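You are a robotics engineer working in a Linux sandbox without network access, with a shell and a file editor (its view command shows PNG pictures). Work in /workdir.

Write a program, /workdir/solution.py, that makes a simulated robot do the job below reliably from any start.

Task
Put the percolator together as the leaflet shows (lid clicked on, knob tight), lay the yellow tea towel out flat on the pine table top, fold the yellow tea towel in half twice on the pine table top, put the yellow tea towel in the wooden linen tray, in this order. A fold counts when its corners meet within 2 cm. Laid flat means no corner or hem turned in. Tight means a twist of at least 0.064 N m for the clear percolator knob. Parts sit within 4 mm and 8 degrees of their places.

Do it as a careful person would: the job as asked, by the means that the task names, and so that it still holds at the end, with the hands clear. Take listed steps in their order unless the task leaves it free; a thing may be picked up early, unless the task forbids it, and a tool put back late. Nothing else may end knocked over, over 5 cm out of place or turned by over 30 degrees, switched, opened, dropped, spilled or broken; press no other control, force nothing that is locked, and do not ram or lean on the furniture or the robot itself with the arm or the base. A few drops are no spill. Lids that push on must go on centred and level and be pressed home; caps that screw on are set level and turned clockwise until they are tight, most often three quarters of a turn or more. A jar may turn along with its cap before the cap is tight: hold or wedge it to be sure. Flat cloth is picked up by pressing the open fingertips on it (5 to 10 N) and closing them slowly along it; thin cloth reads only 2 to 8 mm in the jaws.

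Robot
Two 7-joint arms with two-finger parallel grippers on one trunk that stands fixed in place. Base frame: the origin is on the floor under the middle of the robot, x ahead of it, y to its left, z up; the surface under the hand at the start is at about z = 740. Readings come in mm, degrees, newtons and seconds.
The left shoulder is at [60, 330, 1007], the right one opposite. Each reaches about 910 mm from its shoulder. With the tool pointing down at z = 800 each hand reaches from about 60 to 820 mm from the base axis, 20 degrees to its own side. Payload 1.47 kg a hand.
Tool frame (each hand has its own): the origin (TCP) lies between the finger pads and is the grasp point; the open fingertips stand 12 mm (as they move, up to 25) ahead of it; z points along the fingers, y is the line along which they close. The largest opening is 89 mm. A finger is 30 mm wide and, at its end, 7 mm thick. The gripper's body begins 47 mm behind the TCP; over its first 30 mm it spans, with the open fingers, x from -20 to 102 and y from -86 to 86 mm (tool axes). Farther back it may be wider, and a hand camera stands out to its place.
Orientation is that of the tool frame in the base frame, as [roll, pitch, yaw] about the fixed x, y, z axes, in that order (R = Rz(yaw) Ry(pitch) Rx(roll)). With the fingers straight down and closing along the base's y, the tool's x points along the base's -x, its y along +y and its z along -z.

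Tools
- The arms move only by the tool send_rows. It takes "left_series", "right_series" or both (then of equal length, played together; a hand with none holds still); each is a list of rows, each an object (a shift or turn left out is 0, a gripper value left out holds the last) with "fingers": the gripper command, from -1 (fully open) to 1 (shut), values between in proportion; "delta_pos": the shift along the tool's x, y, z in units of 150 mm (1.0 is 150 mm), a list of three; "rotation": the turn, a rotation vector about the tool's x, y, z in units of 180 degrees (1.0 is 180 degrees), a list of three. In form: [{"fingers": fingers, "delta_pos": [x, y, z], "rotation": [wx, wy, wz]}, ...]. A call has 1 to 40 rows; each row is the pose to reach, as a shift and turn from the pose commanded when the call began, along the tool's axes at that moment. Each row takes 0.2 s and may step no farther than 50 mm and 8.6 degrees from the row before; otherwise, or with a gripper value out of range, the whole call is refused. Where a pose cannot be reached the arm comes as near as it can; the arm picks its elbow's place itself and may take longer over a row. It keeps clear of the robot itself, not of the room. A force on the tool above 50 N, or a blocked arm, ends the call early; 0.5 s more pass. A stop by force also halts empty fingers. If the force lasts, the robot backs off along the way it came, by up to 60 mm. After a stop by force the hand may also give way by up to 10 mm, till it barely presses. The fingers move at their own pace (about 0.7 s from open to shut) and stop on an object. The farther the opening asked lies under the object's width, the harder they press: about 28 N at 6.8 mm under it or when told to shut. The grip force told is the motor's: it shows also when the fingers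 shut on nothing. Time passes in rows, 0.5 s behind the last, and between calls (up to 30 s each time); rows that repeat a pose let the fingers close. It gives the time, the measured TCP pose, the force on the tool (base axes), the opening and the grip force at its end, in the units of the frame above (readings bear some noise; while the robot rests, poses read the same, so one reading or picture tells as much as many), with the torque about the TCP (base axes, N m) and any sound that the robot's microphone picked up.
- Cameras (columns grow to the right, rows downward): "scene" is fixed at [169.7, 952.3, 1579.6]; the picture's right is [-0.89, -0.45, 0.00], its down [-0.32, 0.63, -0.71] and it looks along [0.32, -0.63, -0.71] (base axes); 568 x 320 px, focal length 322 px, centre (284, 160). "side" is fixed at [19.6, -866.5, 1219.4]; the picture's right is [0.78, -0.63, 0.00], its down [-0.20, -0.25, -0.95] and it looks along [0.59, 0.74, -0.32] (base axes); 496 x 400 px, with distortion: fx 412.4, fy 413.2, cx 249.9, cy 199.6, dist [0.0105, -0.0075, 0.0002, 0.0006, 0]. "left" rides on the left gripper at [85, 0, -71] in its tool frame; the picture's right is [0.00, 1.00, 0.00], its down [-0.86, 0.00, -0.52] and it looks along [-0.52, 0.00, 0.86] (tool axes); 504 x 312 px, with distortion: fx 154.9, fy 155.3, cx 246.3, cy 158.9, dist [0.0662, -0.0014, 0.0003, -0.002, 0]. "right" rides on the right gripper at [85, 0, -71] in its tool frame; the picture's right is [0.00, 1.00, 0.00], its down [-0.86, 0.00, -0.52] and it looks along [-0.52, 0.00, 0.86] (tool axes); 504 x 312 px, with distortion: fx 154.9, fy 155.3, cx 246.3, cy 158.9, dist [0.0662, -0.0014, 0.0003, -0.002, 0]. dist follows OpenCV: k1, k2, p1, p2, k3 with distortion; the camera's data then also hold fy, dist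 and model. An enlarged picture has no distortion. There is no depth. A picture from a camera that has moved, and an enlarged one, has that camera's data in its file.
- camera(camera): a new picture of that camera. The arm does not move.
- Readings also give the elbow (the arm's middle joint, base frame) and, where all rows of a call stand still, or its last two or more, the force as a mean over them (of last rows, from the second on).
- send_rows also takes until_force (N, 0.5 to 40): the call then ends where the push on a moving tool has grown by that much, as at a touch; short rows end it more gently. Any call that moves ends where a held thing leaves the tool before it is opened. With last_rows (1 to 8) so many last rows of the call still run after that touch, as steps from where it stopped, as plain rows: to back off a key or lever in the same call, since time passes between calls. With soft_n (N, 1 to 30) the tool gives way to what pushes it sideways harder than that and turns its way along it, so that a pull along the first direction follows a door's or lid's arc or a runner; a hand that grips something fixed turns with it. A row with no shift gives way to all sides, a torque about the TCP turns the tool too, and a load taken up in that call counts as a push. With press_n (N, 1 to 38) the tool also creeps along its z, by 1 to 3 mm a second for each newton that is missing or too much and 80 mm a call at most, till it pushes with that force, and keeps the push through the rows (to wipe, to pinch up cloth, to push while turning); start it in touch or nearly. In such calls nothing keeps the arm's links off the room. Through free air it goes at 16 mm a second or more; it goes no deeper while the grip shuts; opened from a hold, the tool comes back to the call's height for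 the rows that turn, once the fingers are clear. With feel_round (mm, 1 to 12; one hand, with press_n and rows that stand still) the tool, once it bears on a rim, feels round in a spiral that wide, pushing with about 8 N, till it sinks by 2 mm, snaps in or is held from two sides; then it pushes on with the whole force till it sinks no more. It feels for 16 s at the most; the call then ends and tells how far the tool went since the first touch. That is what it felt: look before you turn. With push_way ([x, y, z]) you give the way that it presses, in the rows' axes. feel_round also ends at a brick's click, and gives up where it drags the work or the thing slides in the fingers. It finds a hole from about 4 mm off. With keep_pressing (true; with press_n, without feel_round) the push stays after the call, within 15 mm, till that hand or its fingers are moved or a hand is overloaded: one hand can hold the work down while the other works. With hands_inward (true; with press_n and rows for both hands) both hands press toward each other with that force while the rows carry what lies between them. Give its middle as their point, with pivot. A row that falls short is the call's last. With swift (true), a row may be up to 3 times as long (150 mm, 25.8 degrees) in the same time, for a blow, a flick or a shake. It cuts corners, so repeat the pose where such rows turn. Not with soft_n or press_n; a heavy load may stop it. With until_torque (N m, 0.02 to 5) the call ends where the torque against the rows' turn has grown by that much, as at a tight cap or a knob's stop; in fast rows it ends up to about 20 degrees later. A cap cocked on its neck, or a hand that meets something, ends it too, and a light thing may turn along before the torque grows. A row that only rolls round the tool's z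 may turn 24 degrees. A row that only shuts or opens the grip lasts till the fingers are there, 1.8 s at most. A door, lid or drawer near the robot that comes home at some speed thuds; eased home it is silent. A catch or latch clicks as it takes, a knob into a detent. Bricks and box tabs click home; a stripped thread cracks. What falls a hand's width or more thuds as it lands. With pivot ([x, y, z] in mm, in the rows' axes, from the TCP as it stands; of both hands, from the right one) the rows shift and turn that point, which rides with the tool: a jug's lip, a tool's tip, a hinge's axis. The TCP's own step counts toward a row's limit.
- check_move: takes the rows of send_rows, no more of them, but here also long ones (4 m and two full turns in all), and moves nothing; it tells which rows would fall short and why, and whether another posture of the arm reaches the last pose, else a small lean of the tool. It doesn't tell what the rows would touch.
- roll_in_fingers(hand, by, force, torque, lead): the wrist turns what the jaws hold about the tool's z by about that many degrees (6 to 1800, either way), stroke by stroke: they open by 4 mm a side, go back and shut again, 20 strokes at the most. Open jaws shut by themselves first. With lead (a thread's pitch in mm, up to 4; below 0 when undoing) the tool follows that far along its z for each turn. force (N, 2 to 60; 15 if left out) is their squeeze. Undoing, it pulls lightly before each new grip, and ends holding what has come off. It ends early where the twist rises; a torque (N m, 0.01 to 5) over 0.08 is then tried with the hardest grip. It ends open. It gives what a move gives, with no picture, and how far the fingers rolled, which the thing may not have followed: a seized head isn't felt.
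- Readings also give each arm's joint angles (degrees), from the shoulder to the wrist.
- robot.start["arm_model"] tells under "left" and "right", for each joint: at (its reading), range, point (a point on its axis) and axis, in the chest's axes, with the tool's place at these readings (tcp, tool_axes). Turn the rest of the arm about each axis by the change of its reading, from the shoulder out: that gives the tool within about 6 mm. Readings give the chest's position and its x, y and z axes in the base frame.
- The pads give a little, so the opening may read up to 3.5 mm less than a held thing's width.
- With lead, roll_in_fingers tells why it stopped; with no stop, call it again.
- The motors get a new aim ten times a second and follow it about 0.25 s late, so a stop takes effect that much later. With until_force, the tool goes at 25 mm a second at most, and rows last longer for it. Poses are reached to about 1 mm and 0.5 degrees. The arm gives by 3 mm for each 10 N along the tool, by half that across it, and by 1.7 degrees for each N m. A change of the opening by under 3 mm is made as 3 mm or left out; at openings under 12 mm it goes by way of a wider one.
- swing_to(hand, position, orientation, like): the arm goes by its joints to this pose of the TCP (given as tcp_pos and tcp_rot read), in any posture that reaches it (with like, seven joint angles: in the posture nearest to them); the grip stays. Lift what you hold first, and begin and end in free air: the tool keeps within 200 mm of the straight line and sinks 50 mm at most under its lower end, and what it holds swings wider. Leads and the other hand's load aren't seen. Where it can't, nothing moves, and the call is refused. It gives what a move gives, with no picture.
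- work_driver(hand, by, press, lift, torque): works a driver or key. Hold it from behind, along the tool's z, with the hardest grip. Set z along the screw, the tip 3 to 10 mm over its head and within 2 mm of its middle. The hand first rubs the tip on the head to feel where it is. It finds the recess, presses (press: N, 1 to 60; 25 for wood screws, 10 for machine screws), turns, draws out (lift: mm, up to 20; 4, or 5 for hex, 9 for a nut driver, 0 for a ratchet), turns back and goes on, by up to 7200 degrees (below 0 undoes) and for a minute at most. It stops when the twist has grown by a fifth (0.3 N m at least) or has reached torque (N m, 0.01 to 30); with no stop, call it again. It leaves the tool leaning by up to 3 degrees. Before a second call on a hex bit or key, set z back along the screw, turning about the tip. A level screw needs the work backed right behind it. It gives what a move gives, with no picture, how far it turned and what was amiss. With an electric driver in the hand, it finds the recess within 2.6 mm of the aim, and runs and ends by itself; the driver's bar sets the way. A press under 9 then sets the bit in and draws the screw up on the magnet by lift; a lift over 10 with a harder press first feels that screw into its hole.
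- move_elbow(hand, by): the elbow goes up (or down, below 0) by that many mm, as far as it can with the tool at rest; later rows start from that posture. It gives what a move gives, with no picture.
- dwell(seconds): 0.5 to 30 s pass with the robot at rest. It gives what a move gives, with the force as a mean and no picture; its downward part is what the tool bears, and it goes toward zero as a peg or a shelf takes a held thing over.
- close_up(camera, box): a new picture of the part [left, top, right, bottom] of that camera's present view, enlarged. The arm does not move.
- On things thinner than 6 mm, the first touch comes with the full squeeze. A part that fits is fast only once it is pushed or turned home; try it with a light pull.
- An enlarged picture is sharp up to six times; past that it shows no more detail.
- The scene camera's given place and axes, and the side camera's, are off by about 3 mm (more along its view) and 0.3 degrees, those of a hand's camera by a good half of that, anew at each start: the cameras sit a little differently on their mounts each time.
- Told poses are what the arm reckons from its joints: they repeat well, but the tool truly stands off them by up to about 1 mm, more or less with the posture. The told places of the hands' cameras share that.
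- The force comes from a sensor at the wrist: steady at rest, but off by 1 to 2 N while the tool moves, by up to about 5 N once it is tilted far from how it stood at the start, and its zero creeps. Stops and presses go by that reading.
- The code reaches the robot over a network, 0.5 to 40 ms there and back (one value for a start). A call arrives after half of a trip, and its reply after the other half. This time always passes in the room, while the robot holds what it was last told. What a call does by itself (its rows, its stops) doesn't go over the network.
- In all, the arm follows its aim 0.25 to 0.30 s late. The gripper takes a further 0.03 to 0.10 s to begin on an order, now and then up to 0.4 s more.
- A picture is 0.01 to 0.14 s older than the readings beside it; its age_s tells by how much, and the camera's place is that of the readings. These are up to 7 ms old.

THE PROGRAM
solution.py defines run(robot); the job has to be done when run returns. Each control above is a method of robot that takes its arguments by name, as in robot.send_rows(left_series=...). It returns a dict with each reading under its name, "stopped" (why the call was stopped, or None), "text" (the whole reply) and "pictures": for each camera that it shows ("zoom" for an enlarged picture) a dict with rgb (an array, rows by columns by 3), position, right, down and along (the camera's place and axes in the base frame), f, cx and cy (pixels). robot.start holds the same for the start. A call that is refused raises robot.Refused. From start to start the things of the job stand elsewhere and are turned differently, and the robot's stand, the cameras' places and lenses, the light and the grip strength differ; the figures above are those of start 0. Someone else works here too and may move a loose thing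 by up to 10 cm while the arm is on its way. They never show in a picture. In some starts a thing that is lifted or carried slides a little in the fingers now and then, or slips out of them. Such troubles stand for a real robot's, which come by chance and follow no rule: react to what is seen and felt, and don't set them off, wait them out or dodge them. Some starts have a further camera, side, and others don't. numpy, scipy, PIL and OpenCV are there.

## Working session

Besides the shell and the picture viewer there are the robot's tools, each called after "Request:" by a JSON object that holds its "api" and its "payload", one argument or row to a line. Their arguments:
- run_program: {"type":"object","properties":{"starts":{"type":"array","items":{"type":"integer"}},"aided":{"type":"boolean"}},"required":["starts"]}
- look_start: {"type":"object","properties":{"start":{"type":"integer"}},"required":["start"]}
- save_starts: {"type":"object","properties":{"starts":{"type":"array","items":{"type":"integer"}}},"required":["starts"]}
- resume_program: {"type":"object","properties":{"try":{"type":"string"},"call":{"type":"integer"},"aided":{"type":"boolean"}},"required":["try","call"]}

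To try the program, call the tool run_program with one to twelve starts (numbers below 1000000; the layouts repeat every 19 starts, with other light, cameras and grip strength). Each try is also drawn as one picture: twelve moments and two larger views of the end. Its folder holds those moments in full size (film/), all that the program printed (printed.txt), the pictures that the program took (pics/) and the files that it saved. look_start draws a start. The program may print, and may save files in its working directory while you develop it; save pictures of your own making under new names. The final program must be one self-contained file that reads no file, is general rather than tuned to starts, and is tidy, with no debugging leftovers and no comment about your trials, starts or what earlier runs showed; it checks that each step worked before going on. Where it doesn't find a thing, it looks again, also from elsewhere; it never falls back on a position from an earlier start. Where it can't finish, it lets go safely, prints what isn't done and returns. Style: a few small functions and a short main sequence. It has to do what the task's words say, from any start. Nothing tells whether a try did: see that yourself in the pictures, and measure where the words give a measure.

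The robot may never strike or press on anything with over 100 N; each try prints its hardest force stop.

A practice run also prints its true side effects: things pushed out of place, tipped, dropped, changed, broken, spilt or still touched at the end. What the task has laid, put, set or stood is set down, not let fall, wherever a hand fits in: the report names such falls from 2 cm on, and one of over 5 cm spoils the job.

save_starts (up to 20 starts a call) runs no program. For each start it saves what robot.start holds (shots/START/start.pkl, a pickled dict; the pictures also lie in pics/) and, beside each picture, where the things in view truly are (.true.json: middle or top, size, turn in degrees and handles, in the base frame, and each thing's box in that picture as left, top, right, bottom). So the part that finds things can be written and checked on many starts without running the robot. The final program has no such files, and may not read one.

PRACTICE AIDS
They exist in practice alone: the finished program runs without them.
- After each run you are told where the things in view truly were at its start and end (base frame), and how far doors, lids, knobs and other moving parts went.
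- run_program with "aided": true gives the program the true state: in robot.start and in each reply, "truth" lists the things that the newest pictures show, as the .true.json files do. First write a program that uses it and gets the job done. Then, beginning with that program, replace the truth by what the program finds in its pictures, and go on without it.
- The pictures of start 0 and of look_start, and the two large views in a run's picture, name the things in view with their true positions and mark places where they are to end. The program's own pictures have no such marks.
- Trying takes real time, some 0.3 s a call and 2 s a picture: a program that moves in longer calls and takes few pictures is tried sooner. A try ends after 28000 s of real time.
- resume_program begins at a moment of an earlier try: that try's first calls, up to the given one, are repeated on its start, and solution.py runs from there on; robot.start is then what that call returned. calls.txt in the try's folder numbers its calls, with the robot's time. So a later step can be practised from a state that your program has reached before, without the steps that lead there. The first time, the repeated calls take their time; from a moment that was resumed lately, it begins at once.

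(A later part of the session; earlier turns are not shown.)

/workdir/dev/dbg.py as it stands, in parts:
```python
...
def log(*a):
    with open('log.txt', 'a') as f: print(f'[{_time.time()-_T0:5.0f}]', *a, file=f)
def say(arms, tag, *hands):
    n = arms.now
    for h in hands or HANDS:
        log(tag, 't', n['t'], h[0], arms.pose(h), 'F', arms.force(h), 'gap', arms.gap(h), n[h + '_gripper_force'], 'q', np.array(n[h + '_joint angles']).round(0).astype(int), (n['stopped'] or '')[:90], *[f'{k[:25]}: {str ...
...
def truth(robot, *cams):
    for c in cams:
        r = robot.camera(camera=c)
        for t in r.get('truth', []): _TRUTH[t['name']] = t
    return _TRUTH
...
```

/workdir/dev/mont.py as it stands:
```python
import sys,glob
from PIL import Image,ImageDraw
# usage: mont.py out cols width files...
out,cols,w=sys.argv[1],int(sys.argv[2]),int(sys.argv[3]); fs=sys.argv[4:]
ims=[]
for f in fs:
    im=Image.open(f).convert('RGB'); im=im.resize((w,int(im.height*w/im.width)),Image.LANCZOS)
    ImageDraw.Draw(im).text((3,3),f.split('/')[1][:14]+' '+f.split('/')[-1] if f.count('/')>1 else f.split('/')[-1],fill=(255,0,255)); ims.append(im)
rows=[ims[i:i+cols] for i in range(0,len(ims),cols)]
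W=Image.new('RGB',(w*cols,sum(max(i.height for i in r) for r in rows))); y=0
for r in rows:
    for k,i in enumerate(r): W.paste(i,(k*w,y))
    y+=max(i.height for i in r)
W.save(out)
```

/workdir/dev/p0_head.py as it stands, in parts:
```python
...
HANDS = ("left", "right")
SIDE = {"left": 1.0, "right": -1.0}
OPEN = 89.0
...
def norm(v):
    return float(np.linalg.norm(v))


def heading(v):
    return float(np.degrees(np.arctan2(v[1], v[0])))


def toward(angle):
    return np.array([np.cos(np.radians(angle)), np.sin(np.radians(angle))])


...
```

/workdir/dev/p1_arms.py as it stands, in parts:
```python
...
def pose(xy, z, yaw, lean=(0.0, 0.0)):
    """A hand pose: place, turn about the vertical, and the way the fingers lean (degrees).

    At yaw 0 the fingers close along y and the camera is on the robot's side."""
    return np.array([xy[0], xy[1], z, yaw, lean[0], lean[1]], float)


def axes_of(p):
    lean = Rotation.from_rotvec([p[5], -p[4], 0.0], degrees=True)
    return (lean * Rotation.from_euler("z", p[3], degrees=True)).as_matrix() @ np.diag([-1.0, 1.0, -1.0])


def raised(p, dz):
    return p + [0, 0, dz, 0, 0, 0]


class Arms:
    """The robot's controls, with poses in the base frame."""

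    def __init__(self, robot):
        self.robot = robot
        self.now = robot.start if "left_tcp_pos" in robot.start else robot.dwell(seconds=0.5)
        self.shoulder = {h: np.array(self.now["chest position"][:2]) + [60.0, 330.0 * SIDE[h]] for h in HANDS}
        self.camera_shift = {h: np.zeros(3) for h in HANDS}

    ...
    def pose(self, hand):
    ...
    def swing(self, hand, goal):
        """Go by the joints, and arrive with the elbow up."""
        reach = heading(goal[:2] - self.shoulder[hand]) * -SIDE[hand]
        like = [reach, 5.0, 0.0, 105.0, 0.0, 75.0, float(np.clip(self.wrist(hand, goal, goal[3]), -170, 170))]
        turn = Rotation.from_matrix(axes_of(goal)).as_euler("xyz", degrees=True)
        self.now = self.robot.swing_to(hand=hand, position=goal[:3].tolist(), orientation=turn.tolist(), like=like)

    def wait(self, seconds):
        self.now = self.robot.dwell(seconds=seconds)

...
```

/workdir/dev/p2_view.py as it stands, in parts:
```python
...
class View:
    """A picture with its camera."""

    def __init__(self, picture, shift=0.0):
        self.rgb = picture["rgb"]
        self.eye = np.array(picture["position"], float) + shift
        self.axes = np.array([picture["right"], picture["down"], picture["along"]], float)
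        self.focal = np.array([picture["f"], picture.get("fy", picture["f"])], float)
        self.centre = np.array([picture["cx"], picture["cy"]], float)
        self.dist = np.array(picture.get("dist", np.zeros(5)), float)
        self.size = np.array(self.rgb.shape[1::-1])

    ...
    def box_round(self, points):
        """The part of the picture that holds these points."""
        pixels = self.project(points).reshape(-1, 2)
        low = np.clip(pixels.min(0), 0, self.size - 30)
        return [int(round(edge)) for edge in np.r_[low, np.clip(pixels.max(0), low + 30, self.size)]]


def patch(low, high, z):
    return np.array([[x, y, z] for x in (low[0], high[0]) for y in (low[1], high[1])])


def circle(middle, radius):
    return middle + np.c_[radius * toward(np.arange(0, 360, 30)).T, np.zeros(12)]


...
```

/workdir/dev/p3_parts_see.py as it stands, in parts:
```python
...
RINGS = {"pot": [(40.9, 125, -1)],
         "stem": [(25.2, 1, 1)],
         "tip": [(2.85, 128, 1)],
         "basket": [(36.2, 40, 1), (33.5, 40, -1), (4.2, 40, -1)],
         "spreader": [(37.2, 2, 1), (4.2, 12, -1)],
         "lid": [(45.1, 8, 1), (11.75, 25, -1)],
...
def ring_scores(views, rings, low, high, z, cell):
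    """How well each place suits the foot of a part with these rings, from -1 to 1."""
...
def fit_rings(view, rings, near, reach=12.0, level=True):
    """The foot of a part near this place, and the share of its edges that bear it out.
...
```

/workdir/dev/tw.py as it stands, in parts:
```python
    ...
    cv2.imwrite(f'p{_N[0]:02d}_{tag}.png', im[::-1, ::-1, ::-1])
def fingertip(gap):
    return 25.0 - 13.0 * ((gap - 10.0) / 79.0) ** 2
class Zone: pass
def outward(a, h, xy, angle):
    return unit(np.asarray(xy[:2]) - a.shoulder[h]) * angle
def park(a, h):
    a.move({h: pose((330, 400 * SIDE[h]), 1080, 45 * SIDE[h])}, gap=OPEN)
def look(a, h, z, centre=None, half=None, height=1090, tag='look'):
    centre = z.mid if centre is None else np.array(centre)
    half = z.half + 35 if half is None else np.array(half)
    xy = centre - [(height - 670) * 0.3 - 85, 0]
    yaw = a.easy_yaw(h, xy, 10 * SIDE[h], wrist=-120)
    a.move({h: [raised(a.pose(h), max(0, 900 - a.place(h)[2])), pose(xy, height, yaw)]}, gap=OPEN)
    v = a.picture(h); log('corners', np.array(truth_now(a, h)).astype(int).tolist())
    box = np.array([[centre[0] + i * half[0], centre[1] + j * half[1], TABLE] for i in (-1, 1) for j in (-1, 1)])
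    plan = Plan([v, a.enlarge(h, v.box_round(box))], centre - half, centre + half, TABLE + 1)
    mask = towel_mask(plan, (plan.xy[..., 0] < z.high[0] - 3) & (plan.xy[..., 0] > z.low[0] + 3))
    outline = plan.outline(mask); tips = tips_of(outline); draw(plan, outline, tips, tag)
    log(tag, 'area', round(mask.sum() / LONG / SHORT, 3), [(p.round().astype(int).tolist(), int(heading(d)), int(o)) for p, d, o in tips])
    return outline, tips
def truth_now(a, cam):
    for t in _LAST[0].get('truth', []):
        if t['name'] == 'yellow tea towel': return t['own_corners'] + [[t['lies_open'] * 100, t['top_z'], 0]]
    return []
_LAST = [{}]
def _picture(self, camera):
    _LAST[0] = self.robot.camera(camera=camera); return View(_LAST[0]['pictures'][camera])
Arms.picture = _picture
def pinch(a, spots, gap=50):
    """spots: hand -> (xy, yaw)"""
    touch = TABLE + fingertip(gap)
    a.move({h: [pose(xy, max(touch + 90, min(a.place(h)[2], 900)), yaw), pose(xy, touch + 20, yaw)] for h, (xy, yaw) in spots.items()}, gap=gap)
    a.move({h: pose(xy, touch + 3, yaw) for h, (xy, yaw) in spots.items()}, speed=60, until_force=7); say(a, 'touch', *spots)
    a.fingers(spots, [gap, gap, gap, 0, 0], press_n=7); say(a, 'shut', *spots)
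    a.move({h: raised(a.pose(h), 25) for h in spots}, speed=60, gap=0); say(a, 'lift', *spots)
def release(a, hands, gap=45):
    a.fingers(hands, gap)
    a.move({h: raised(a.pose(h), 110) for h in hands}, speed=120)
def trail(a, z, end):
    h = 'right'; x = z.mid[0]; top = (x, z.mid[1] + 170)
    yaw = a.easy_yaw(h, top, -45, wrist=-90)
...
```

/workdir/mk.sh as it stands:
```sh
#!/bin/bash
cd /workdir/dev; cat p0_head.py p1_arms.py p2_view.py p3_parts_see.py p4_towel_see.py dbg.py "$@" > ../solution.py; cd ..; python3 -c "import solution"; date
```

View /workdir/m0.png

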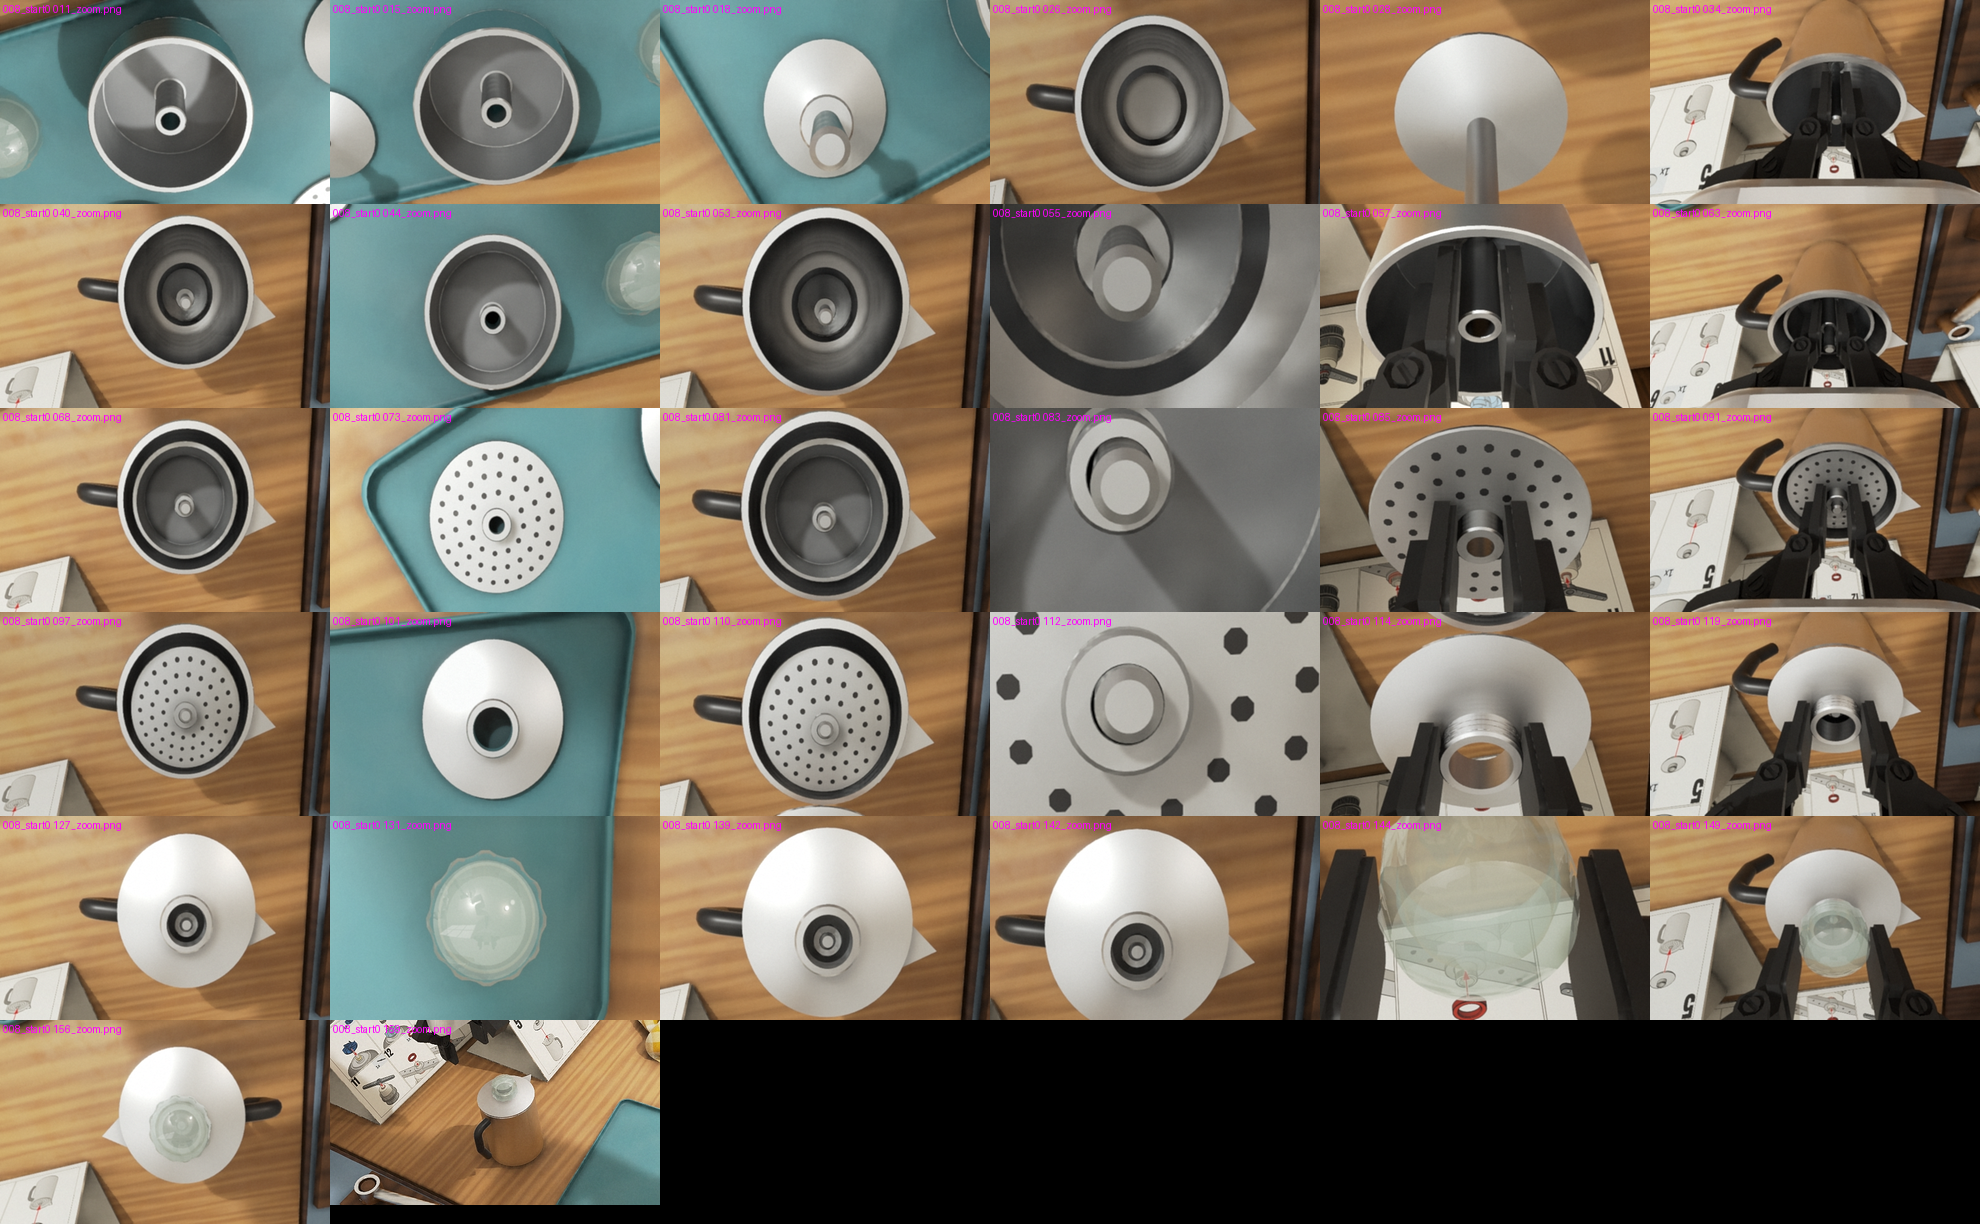

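```bash
cd /workdir && python3 dev/mont.py m0.png 4 400 $(ls runs/008_start13/pics/*zoom.png | tail -n +6 | head -8); cat > dev/e7.py <<'E'
np.set_printoptions(precision=2)
def run(robot):
    a = Arms(robot); L='left'
    a.swing(L, pose((560, 400), 980, 345)); say(a,'swung',L)
    def rel(tag, rows, **k):
        a.now = robot.send_rows(left_series=rows, **k); log(tag, a.pose(L), a.now['left_joint angles'])
    for i in range(3): rel('zero', [{}])
    for i in range(10): rel('z10', [{'delta_pos':[0,0,(-1)**i*10/150]}])
    for i in range(6): rel('z2', [{'delta_pos':[0,0,(-1)**i*2/150]}])
    for i in range(6): rel('x.5', [{'delta_pos':[.5/150,0,0]}])
    for i in range(6): rel('z20slow', [{'delta_pos':[0,0,(-1)**i*k*4/150]} for k in range(1,6)], until_force=8)
    for i in range(6): rel('z20rep', [{'delta_pos':[0,0,(-1)**i*20/150]}]*4)
    for i in range(3): a.wait(1); log('dwell', a.pose(L))
E
./mk.sh e7.py
```

```text
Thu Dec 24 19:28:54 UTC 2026
```

Request:
{"api": "run_program", "payload": {
  "starts": [0]
}}

```text
start 0: the program ran to its end; ended at 48 s after 41 calls; force stops 0; side effects: none; picture: runs/009_start0/film.png
truly, at the start (base frame, mm): percolator pot middle [642.0, 453.0, 802.0], turned -110.0 degrees; pump stem middle [478.0, 328.0, 808.0], turned -87.0 degrees; grounds basket middle [470.0, 421.0, 764.0], turned -87.0 degrees; spreader plate middle [367.0, 337.0, 750.0], turned -87.0 degrees; percolator lid middle [365.0, 462.0, 756.0], turned -87.0 degrees; clear percolator knob middle [468.0, 510.0, 758.0], turned -87.0 degrees; yellow tea towel middle [495.0, 66.0, 764.0], its own corners [[411.0, -12.0, 741.0], [472.0, 118.0, 741.0], [432.0, 136.0, 741.0], [576.0, -43.0, 741.0]], 21% lying open; pine table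 top top [670.0, 98.0, 740.0], turned 90.0 degrees; linen box top [506.0, -154.0, 746.0], turned -92.0 degrees; wooden linen tray middle [506.0, -154.0, 762.0], turned -92.0 degrees; draining tray middle [415.0, 415.0, 746.0], turned -87.0 degrees; percolator leaflet middle [770.0, 98.0, 873.0], turned -90.0 degrees
truly, at the end (base frame, mm): percolator pot middle [642.0, 453.0, 802.0], turned -110.0 degrees; pump stem middle [478.0, 328.0, 808.0], turned -87.0 degrees; grounds basket middle [470.0, 421.0, 764.0], turned -87.0 degrees; spreader plate middle [367.0, 337.0, 750.0], turned -87.0 degrees; percolator lid middle [365.0, 462.0, 756.0], turned -87.0 degrees; clear percolator knob middle [468.0, 510.0, 758.0], turned -87.0 degrees; yellow tea towel middle [495.0, 66.0, 764.0], its own corners [[411.0, -12.0, 741.0], [472.0, 118.0, 741.0], [432.0, 136.0, 741.0], [576.0, -43.0, 741.0]], 21% lying open; pine table top top [670.0, 98.0, 740.0], turned 90.0 degrees; linen box top [506.0, -154.0, 746.0], turned -92.0 degrees; draining tray middle [415.0, 415.0, 746.0], turned -87.0 degrees; wooden linen tray middle [506.0, -154.0, 762.0], turned -92.0 degrees; swivel spout middle [700.0, 655.0, 792.0], turned -90.0 degrees; spout rest middle [703.0, 655.0, 763.0], turned -90.0 degrees; percolator leaflet middle [770.0, 98.0, 873.0], turned -90.0 degrees; nylon bearing ring middle [605.0, 755.0, 744.0], turned -90.0 degrees; pump leaflet middle [979.0, 322.0, 873.0], turned -90.0 degrees
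```

```bash
cd /workdir && cut -c1-150 runs/009_start0/log.txt
```

```text
[    3] swung t 6.6 l [560.3  400.1  979.9  345.3   -0.1    0.03] F [-0.3  0.3 -0.1] gap 88.9 0.2 q [  1   6 -10 107   1  67 156] 
[    4] zero [559.9  399.8  980.3  345.2   -0.1    0.03] [1.2, 6.3, -9.6, 107.3, 1.1, 66.5, 156.4]
[    5] zero [560.   399.8  980.3  345.2   -0.1    0.03] [1.2, 6.3, -9.6, 107.3, 1.1, 66.5, 156.4]
[    5] zero [560.   399.8  980.3  345.2   -0.1    0.03] [1.2, 6.3, -9.6, 107.3, 1.1, 66.5, 156.4]
[    5] z10 [560.1  399.5  969.9  345.2   -0.1    0.03] [1.2, 6.8, -9.6, 108.4, 1.2, 64.9, 156.4]
[    6] z10 [560.4 400.2 979.7 345.2   0.    0. ] [1.2, 6.4, -9.6, 107.3, 1.1, 66.5, 156.4]
[    6] z10 [560.   399.8  969.5  345.2   -0.1    0.03] [1.2, 6.7, -9.6, 108.5, 1.2, 64.9, 156.4]
[    7] z10 [560.   400.1  980.   345.2   -0.1    0.03] [1.2, 6.4, -9.6, 107.3, 1.1, 66.5, 156.4]
[    7] z10 [560.2  399.7  970.4  345.2   -0.1    0.03] [1.2, 6.7, -9.6, 108.4, 1.2, 65.0, 156.4]
[    8] z10 [559.7  400.   980.1  345.2   -0.1    0.03] [1.2, 6.3, -9.6, 107.3, 1.1, 66.5, 156.4]
[    8] z10 [559.8  400.   969.5  345.2   -0.1    0.03] [1.2, 6.8, -9.6, 108.5, 1.2, 64.9, 156.4]
[    9] z10 [559.6 399.8 980.  345.2   0.    0. ] [1.2, 6.2, -9.6, 107.4, 1.1, 66.4, 156.4]
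[    9] z10 [560.1  399.8  970.5  345.2   -0.1    0.03] [1.2, 6.7, -9.6, 108.4, 1.2, 65.0, 156.4]
[   10] z10 [560.5 400.2 980.2 345.2   0.    0. ] [1.2, 6.4, -9.7, 107.2, 1.1, 66.5, 156.4]
[   10] z2 [560.   399.9  977.7  345.2   -0.1    0.03] [1.2, 6.4, -9.6, 107.5, 1.1, 66.2, 156.4]
[   11] z2 [560.1 399.9 980.1 345.2   0.    0. ] [1.2, 6.3, -9.6, 107.3, 1.1, 66.5, 156.4]
[   11] z2 [560.   399.9  977.9  345.2   -0.1    0.03] [1.2, 6.4, -9.6, 107.5, 1.1, 66.2, 156.4]
[   11] z2 [559.9 400.  980.2 345.2   0.    0. ] [1.2, 6.3, -9.6, 107.3, 1.1, 66.5, 156.4]
[   12] z2 [559.9  399.9  977.5  345.2   -0.1    0.03] [1.2, 6.4, -9.6, 107.5, 1.1, 66.2, 156.4]
[   12] z2 [560.2 400.  980.1 345.2   0.    0. ] [1.2, 6.3, -9.6, 107.3, 1.1, 66.5, 156.4]
[   13] x.5 [560.1  399.9  979.8  345.2   -0.1    0.03] [1.2, 6.3, -9.6, 107.3, 1.1, 66.5, 156.4]
[   13] x.5 [558.4  400.5  979.6  345.2   -0.1    0.03] [1.2, 6.1, -9.7, 107.6, 1.1, 66.4, 156.4]
[   14] x.5 [558.5  400.4  979.7  345.2   -0.1    0.03] [1.2, 6.1, -9.7, 107.6, 1.1, 66.4, 156.4]
[   14] x.5 [558.5  400.4  979.7  345.2   -0.1    0.03] [1.2, 6.1, -9.7, 107.6, 1.1, 66.4, 156.4]
[   15] x.5 [557.4  400.9  979.9  345.2   -0.1    0.03] [1.2, 5.8, -9.7, 107.9, 1.0, 66.4, 156.3]
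[   15] x.5 [557.4  400.8  979.9  345.2   -0.1    0.03] [1.2, 5.9, -9.7, 107.9, 1.0, 66.4, 156.3]
[   16] z20slow [557.3  401.   960.   345.2   -0.1    0.03] [1.2, 6.7, -9.7, 110.1, 1.2, 63.3, 156.2]
[   16] z20slow [556.8 400.9 980.  345.2   0.    0. ] [1.2, 5.8, -9.7, 108.0, 1.0, 66.3, 156.3]
[   17] z20slow [557.3  400.9  960.2  345.2   -0.1    0.03] [1.2, 6.7, -9.7, 110.2, 1.2, 63.3, 156.2]
[   18] z20slow [556.9 401.  979.9 345.2   0.    0. ] [1.2, 5.7, -9.8, 108.0, 1.0, 66.3, 156.3]
[   19] z20slow [557.   401.2  959.8  345.2   -0.1    0.03] [1.2, 6.6, -9.8, 110.3, 1.2, 63.3, 156.2]
[   20] z20slow [557.2 400.9 980.3 345.2   0.    0. ] [1.2, 5.8, -9.8, 107.9, 1.0, 66.4, 156.3]
[   21] z20rep [556.9  400.6  960.3  345.2   -0.1    0.03] [1.3, 6.6, -9.7, 110.3, 1.2, 63.3, 156.2]
[   22] z20rep [557.1  400.9  979.7  345.2   -0.1    0.03] [1.3, 5.8, -9.8, 108.0, 1.0, 66.4, 156.3]
[   22] z20rep [557.   400.9  959.5  345.2   -0.1    0.03] [1.3, 6.7, -9.8, 110.3, 1.2, 63.2, 156.2]
[   23] z20rep [556.6  400.7  980.1  345.2   -0.1    0.03] [1.3, 5.7, -9.8, 108.0, 1.0, 66.4, 156.3]
[   24] z20rep [557.1  400.8  960.1  345.2   -0.1    0.03] [1.3, 6.7, -9.8, 110.2, 1.2, 63.3, 156.2]
[   25] z20rep [557.1  401.   980.   345.2   -0.1    0.03] [1.3, 5.8, -9.8, 107.9, 1.0, 66.4, 156.3]
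[   25] dwell [557.   401.   980.   345.2   -0.1    0.03]
[   26] dwell [557.   401.   980.   345.2   -0.1    0.03]
[   27] dwell [557.1  401.   980.   345.2   -0.1    0.03]
```

View /workdir/m0.png

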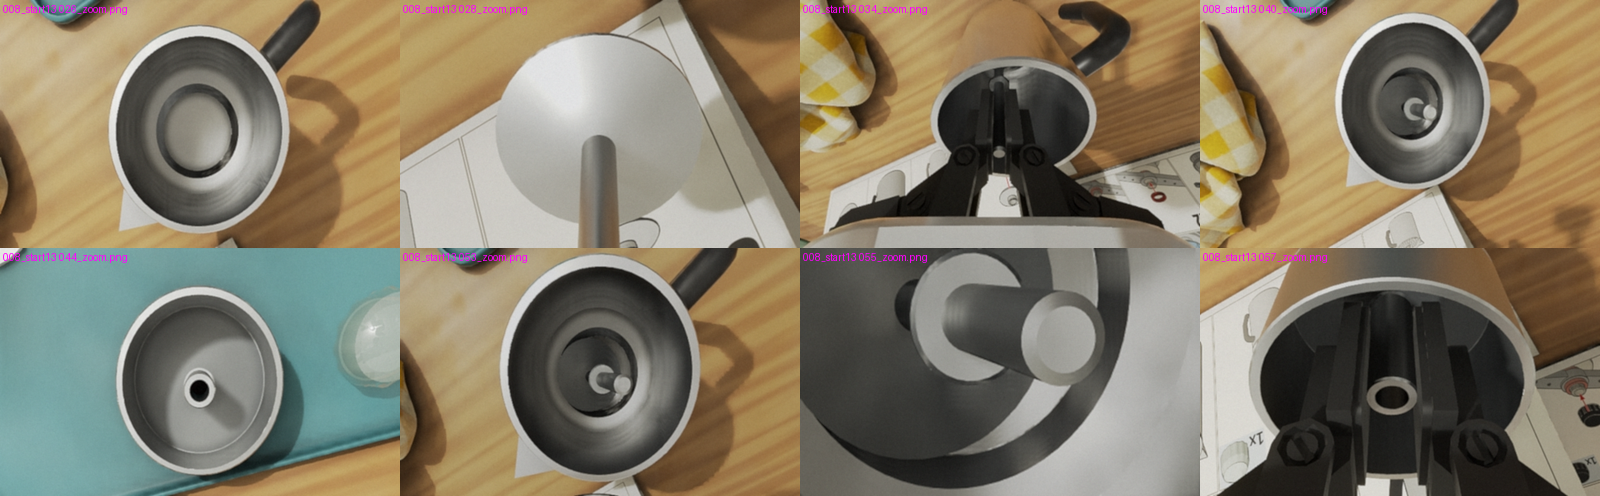

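```bash
cd /workdir
python3 - <<'E'
s=open('dev/p1_arms.py').read()
a=s.index('class Arms:')
s=s[:a]+'''def fingertip(gap):
    """How far the fingertips stand ahead of the TCP at this opening."""
    return 25.0 - 13.0 * ((gap - 10.0) / 79.0) ** 2


class Arms:
    """The robot's controls, with poses in the base frame."""

    def __init__(self, robot):
        self.robot = robot
        self.now = robot.dwell(seconds=0.5)
        self.shoulder = {h: np.array(self.now["chest position"][:2]) + [60.0, 330.0 * SIDE[h]] for h in HANDS}
        self.aim = {h: self.pose(h) for h in HANDS}

    def axes(self, hand):
        return Rotation.from_euler("xyz", self.now[hand + "_tcp_rot"], degrees=True).as_matrix()

    def place(self, hand):
        return np.array(self.now[hand + "_tcp_pos"], float)

    def gap(self, hand):
        return self.now[hand + "_finger_gap"]

    def force(self, hand):
        return np.array(self.now[hand + "_contact_force"], float)

    def wrist(self, hand, xy, yaw):
        """The last joint's angle that this yaw takes with the elbow up."""
        return SIDE[hand] * (yaw - heading(np.asarray(xy[:2]) - self.shoulder[hand])) - 180.0

    def yaw_for(self, hand, xy, wrist):
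        return SIDE[hand] * (wrist - self.wrist(hand, xy, 0.0))

    def easy_yaw(self, hand, xy, yaw, period=360.0, wrist=0.0):
        """The yaw, give or take whole periods, that leaves the last joint nearest to `wrist`."""
        return yaw - SIDE[hand] * period * round((self.wrist(hand, xy, yaw) - wrist) / period)

    def pose(self, hand):
        axes, place = self.axes(hand), self.place(hand)
        flat = axes[:2, 2]
        lean = flat / max(norm(flat), 1e-9) * np.degrees(np.arctan2(norm(flat), -axes[2, 2]))
        yaw = heading(Rotation.from_rotvec([-lean[1], lean[0], 0], degrees=True).apply(-axes[:, 0]))
        return pose(place, place[2], self.easy_yaw(hand, place, yaw, wrist=self.now[hand + "_joint angles"][6]), lean)

    def call(self, control, hands, goals=None, **arguments):
        """Use a control, and keep track of the poses that the next rows will start from."""
        self.now = getattr(self.robot, control)(**arguments)
        for hand in hands:
            found = self.pose(hand)
            goal = goals[hand] if goals and not self.now["stopped"] else found
            self.aim[hand] = goal + 0.3 * (found - goal) if norm(found - goal) < 2.0 else found
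        return self.now["stopped"]

    def rows(self, hand, poses, gaps):
        place, axes = self.aim[hand][:3], axes_of(self.aim[hand])
        rows = []
        for p, gap in zip(poses, gaps):
            row = {"delta_pos": (axes.T @ (p[:3] - place) / 150.0).tolist(),
                   "rotation": (Rotation.from_matrix(axes.T @ axes_of(p)).as_rotvec() / np.pi).tolist()}
            if gap is not None:
                row["fingers"] = float(np.clip(1.0 - 2.0 * gap / OPEN, -1.0, 1.0))
            rows.append(row)
        return rows

    def trace(self, ways, speed, spin):
        """Cut each hand's way points into rows that the hands play together."""
        last = {h: self.aim[h] for h in ways}
        out = {h: [] for h in ways}
        for goals in zip(*ways.values()):
            steps = [g - last[h] for h, g in zip(ways, goals)]
            seconds = max(max(norm(s[:3]) / speed, (abs(s[3]) + norm(s[4:])) / spin) for s in steps)
            count = max(1, int(np.ceil(seconds / 0.2)))
            for h, s in zip(ways, steps):
                out[h] += [last[h] + s * k / count for k in range(1, count + 1)]
                last[h] = last[h] + s
        return {h: poses + poses[-1:] for h, poses in out.items()}

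    def move(self, ways, speed=220.0, gap=None, spin=40.0, **options):
        """Take one or both hands through their way points; returns why it stopped, or None."""
        poses = self.trace({h: np.atleast_2d(w) for h, w in ways.items()}, speed, spin)
        total = len(next(iter(poses.values())))
        size = int(np.ceil(total / np.ceil(total / 40)))
        for first in range(0, total, size):
            part = {h: p[first:first + size] for h, p in poses.items()}
            series = {h + "_series": self.rows(h, p, [gap] * size) for h, p in part.items()}
            if self.call("send_rows", part, {h: p[-1] for h, p in part.items()}, **series, **options):
                break
        return self.now["stopped"]

    def fingers(self, hands, gaps, **options):
        gaps = np.atleast_1d(gaps)
        series = {h + "_series": self.rows(h, [self.aim[h]] * len(gaps), gaps) for h in hands}
        return self.call("send_rows", hands, None if options else self.aim, **series, **options)

    def swing(self, hand, goal):
        """Go by the joints, and arrive with the elbow up."""
        reach = heading(goal[:2] - self.shoulder[hand]) * -SIDE[hand]
        like = [reach, 5.0, 0.0, 105.0, 0.0, 75.0, float(np.clip(self.wrist(hand, goal, goal[3]), -170, 170))]
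        turn = Rotation.from_matrix(axes_of(goal)).as_euler("xyz", degrees=True)
        self.call("swing_to", [hand], {hand: goal}, hand=hand, position=goal[:3].tolist(), orientation=turn.tolist(),
                  like=like)

    def wait(self, seconds):
        self.call("dwell", [], seconds=seconds)

    def picture(self, hand, points=None):
        """The hand camera's picture, or the part of it that shows these points, enlarged."""
        self.call("camera", [], camera=hand)
        whole = View(self.now["pictures"][hand])
        if points is None:
            return whole
        self.call("close_up", [], camera=hand, box=whole.box_round(points))
        return View(self.now["pictures"]["zoom"])


'''
open('dev/p1_arms.py','w').write(s)
s=open('dev/p2_view.py').read()
s=s.replace("def __init__(self, picture, shift=0.0):","def __init__(self, picture):").replace('float) + shift','float)')
open('dev/p2_view.py','w').write(s)
E
cat > dev/e6.py <<'E'
np.set_printoptions(precision=2)
L = 'left'
def measure(a, name, near, level=False, reach=12, tag=''):
    r, h, _ = RINGS[name][0]
    f, q = fit_rings(a.picture(L, circle(near + [0, 0, h], r + reach)), RINGS[name], near, reach, level)
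    tr = [(t['centre'], t['tilt'], t['foot_top_z']) for t in a.now.get('truth', []) if name in t['name']]
    log('   seen', tag, name, f, round(q, 2), 'rel', a.axes(L).T @ (f - a.place(L)), 'near', near, tr); return f
def look_down(a, xy, z, yaw):
    a.move({L: [raised(a.aim[L], max(0, z - a.aim[L][2])), pose(xy[:2] + toward(yaw) * 72, max(z, a.aim[L][2]), yaw), pose(xy[:2] + toward(yaw) * 72, z, yaw)]})
def knob_truth(a):
    T = truth(a.robot, L); log('    ', [(k[-4:], T[k]['centre'], T[k]['yaw'], T[k]['tilt'], T[k]['foot_top_z'][0]) for k in ('clear percolator knob', 'percolator lid', 'percolator pot')])
def run(robot):
    a = Arms(robot)
    a.swing('right', pose((380, -330), 1080, -45)); a.swing(L, pose((400, 330), 1180, a.yaw_for(L, (400, 330), 150)))
    views = [a.picture(L, patch((x, 90), (x + 270, 570), 780)) for x in (450, 230)]
    at = {}
    for n in ('pot', 'stem', 'basket', 'spreader', 'lid', 'knob'):
        z = 740 if n == 'pot' else 744
        xy, sc = ring_scores(views, RINGS[n], (220, 60), (720, 580), z, 1.5); at[n] = np.r_[xy.reshape(-1, 2)[sc.argmax()], z]; log(n, at[n], sc.max())
    for n, width, tips, hover, seat in (('stem', 8, 92, 875, 744), ('basket', 13, 16, 880, 814), ('spreader', 16, 3.5, 880, 854), ('lid', 32, 16, 880, 859), ('knob', 39, 8, 893, 875)):
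        yaw = a.yaw_for(L, at[n], 150); look_down(a, at[n], 905, yaw); foot = measure(a, n, at[n], n == 'knob'); foot[2] = 744
        z = foot[2] + tips + fingertip(width); gap = width + 18
        a.move({L: [pose(foot, 915, yaw), pose(foot, z, yaw)]}, speed=120, gap=gap); a.fingers([L], 0); say(a, n + ' held', L)
        hang = a.place(L)[2] - foot[2]
        a.move({L: raised(a.aim[L], 20)}, speed=100); measure(a, n, a.place(L) - [0, 0, hang], False, 8, 'tray')
        a.move({L: raised(a.aim[L], 875 - foot[2])}, speed=150)
        yaw = a.yaw_for(L, at['pot'], 150); look_down(a, at['pot'], max(895 + hang, 945), yaw)
        if n == 'knob': aim = measure(a, 'lid', np.r_[aim[:2], 859])
        else: at['pot'] = aim = measure(a, 'pot', at['pot'])
        if n in ('basket', 'spreader'): aim = measure(a, 'tip', aim + [0, 0, 4], True, reach=6)
        a.move({L: [pose(aim, a.aim[L][2], yaw), pose(aim, hover + hang, yaw)]}, speed=100); say(a, 'hover', L)
        held = measure(a, n, a.place(L) - [0, 0, hang], False, 8, 'hover')
        if n == 'knob': held = a.place(L) + a.axes(L) @ [0, side, hang]
        off = held - a.place(L); side = (a.axes(L).T @ off)[1]
        xy = aim[:2] - off[:2]; log('  want', xy)
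        a.move({L: pose(xy, hang + (760 if n == 'stem' else hover - 3), yaw)}, speed=100); say(a, 'over', L)
        a.move({L: pose(xy, seat + hang - 4, yaw)}, speed=25, until_force=5); say(a, 'down', L); log('  foot z', a.place(L)[2] - hang, seat)
        if a.place(L)[2] - hang > seat + (3 if n != 'knob' else 20): log('FAILED'); return
        if n == 'lid':
            for f in (12, 20, 28, 36):
                a.fingers([L], [0] * 6, press_n=f); say(a, f'pressed {f}', L)
                if 'heard' in a.now: break
        if n == 'knob':
            knob_truth(a)
            for k in range(10):
                top = a.aim[L].copy(); top[3] = yaw
                a.fingers([L], [0, 0, 0], press_n=10); say(a, 'press', L)
                goal = a.aim[L].copy(); goal[3] = yaw - 80
                stop = a.move({L: goal}, press_n=10, until_torque=0.12); say(a, 'turn', L); log(a.now['left_ft_torque']); knob_truth(a)
                if stop: break
                a.fingers([L], 52); goal = a.aim[L].copy(); goal[3] = yaw; a.move({L: goal}); a.fingers([L], 0)
        a.fingers([L], width + 12); a.move({L: raised(a.aim[L], 70)})
    knob_truth(a)
E
./mk.sh e6.py
```

```text
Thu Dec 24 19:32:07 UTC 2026
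```

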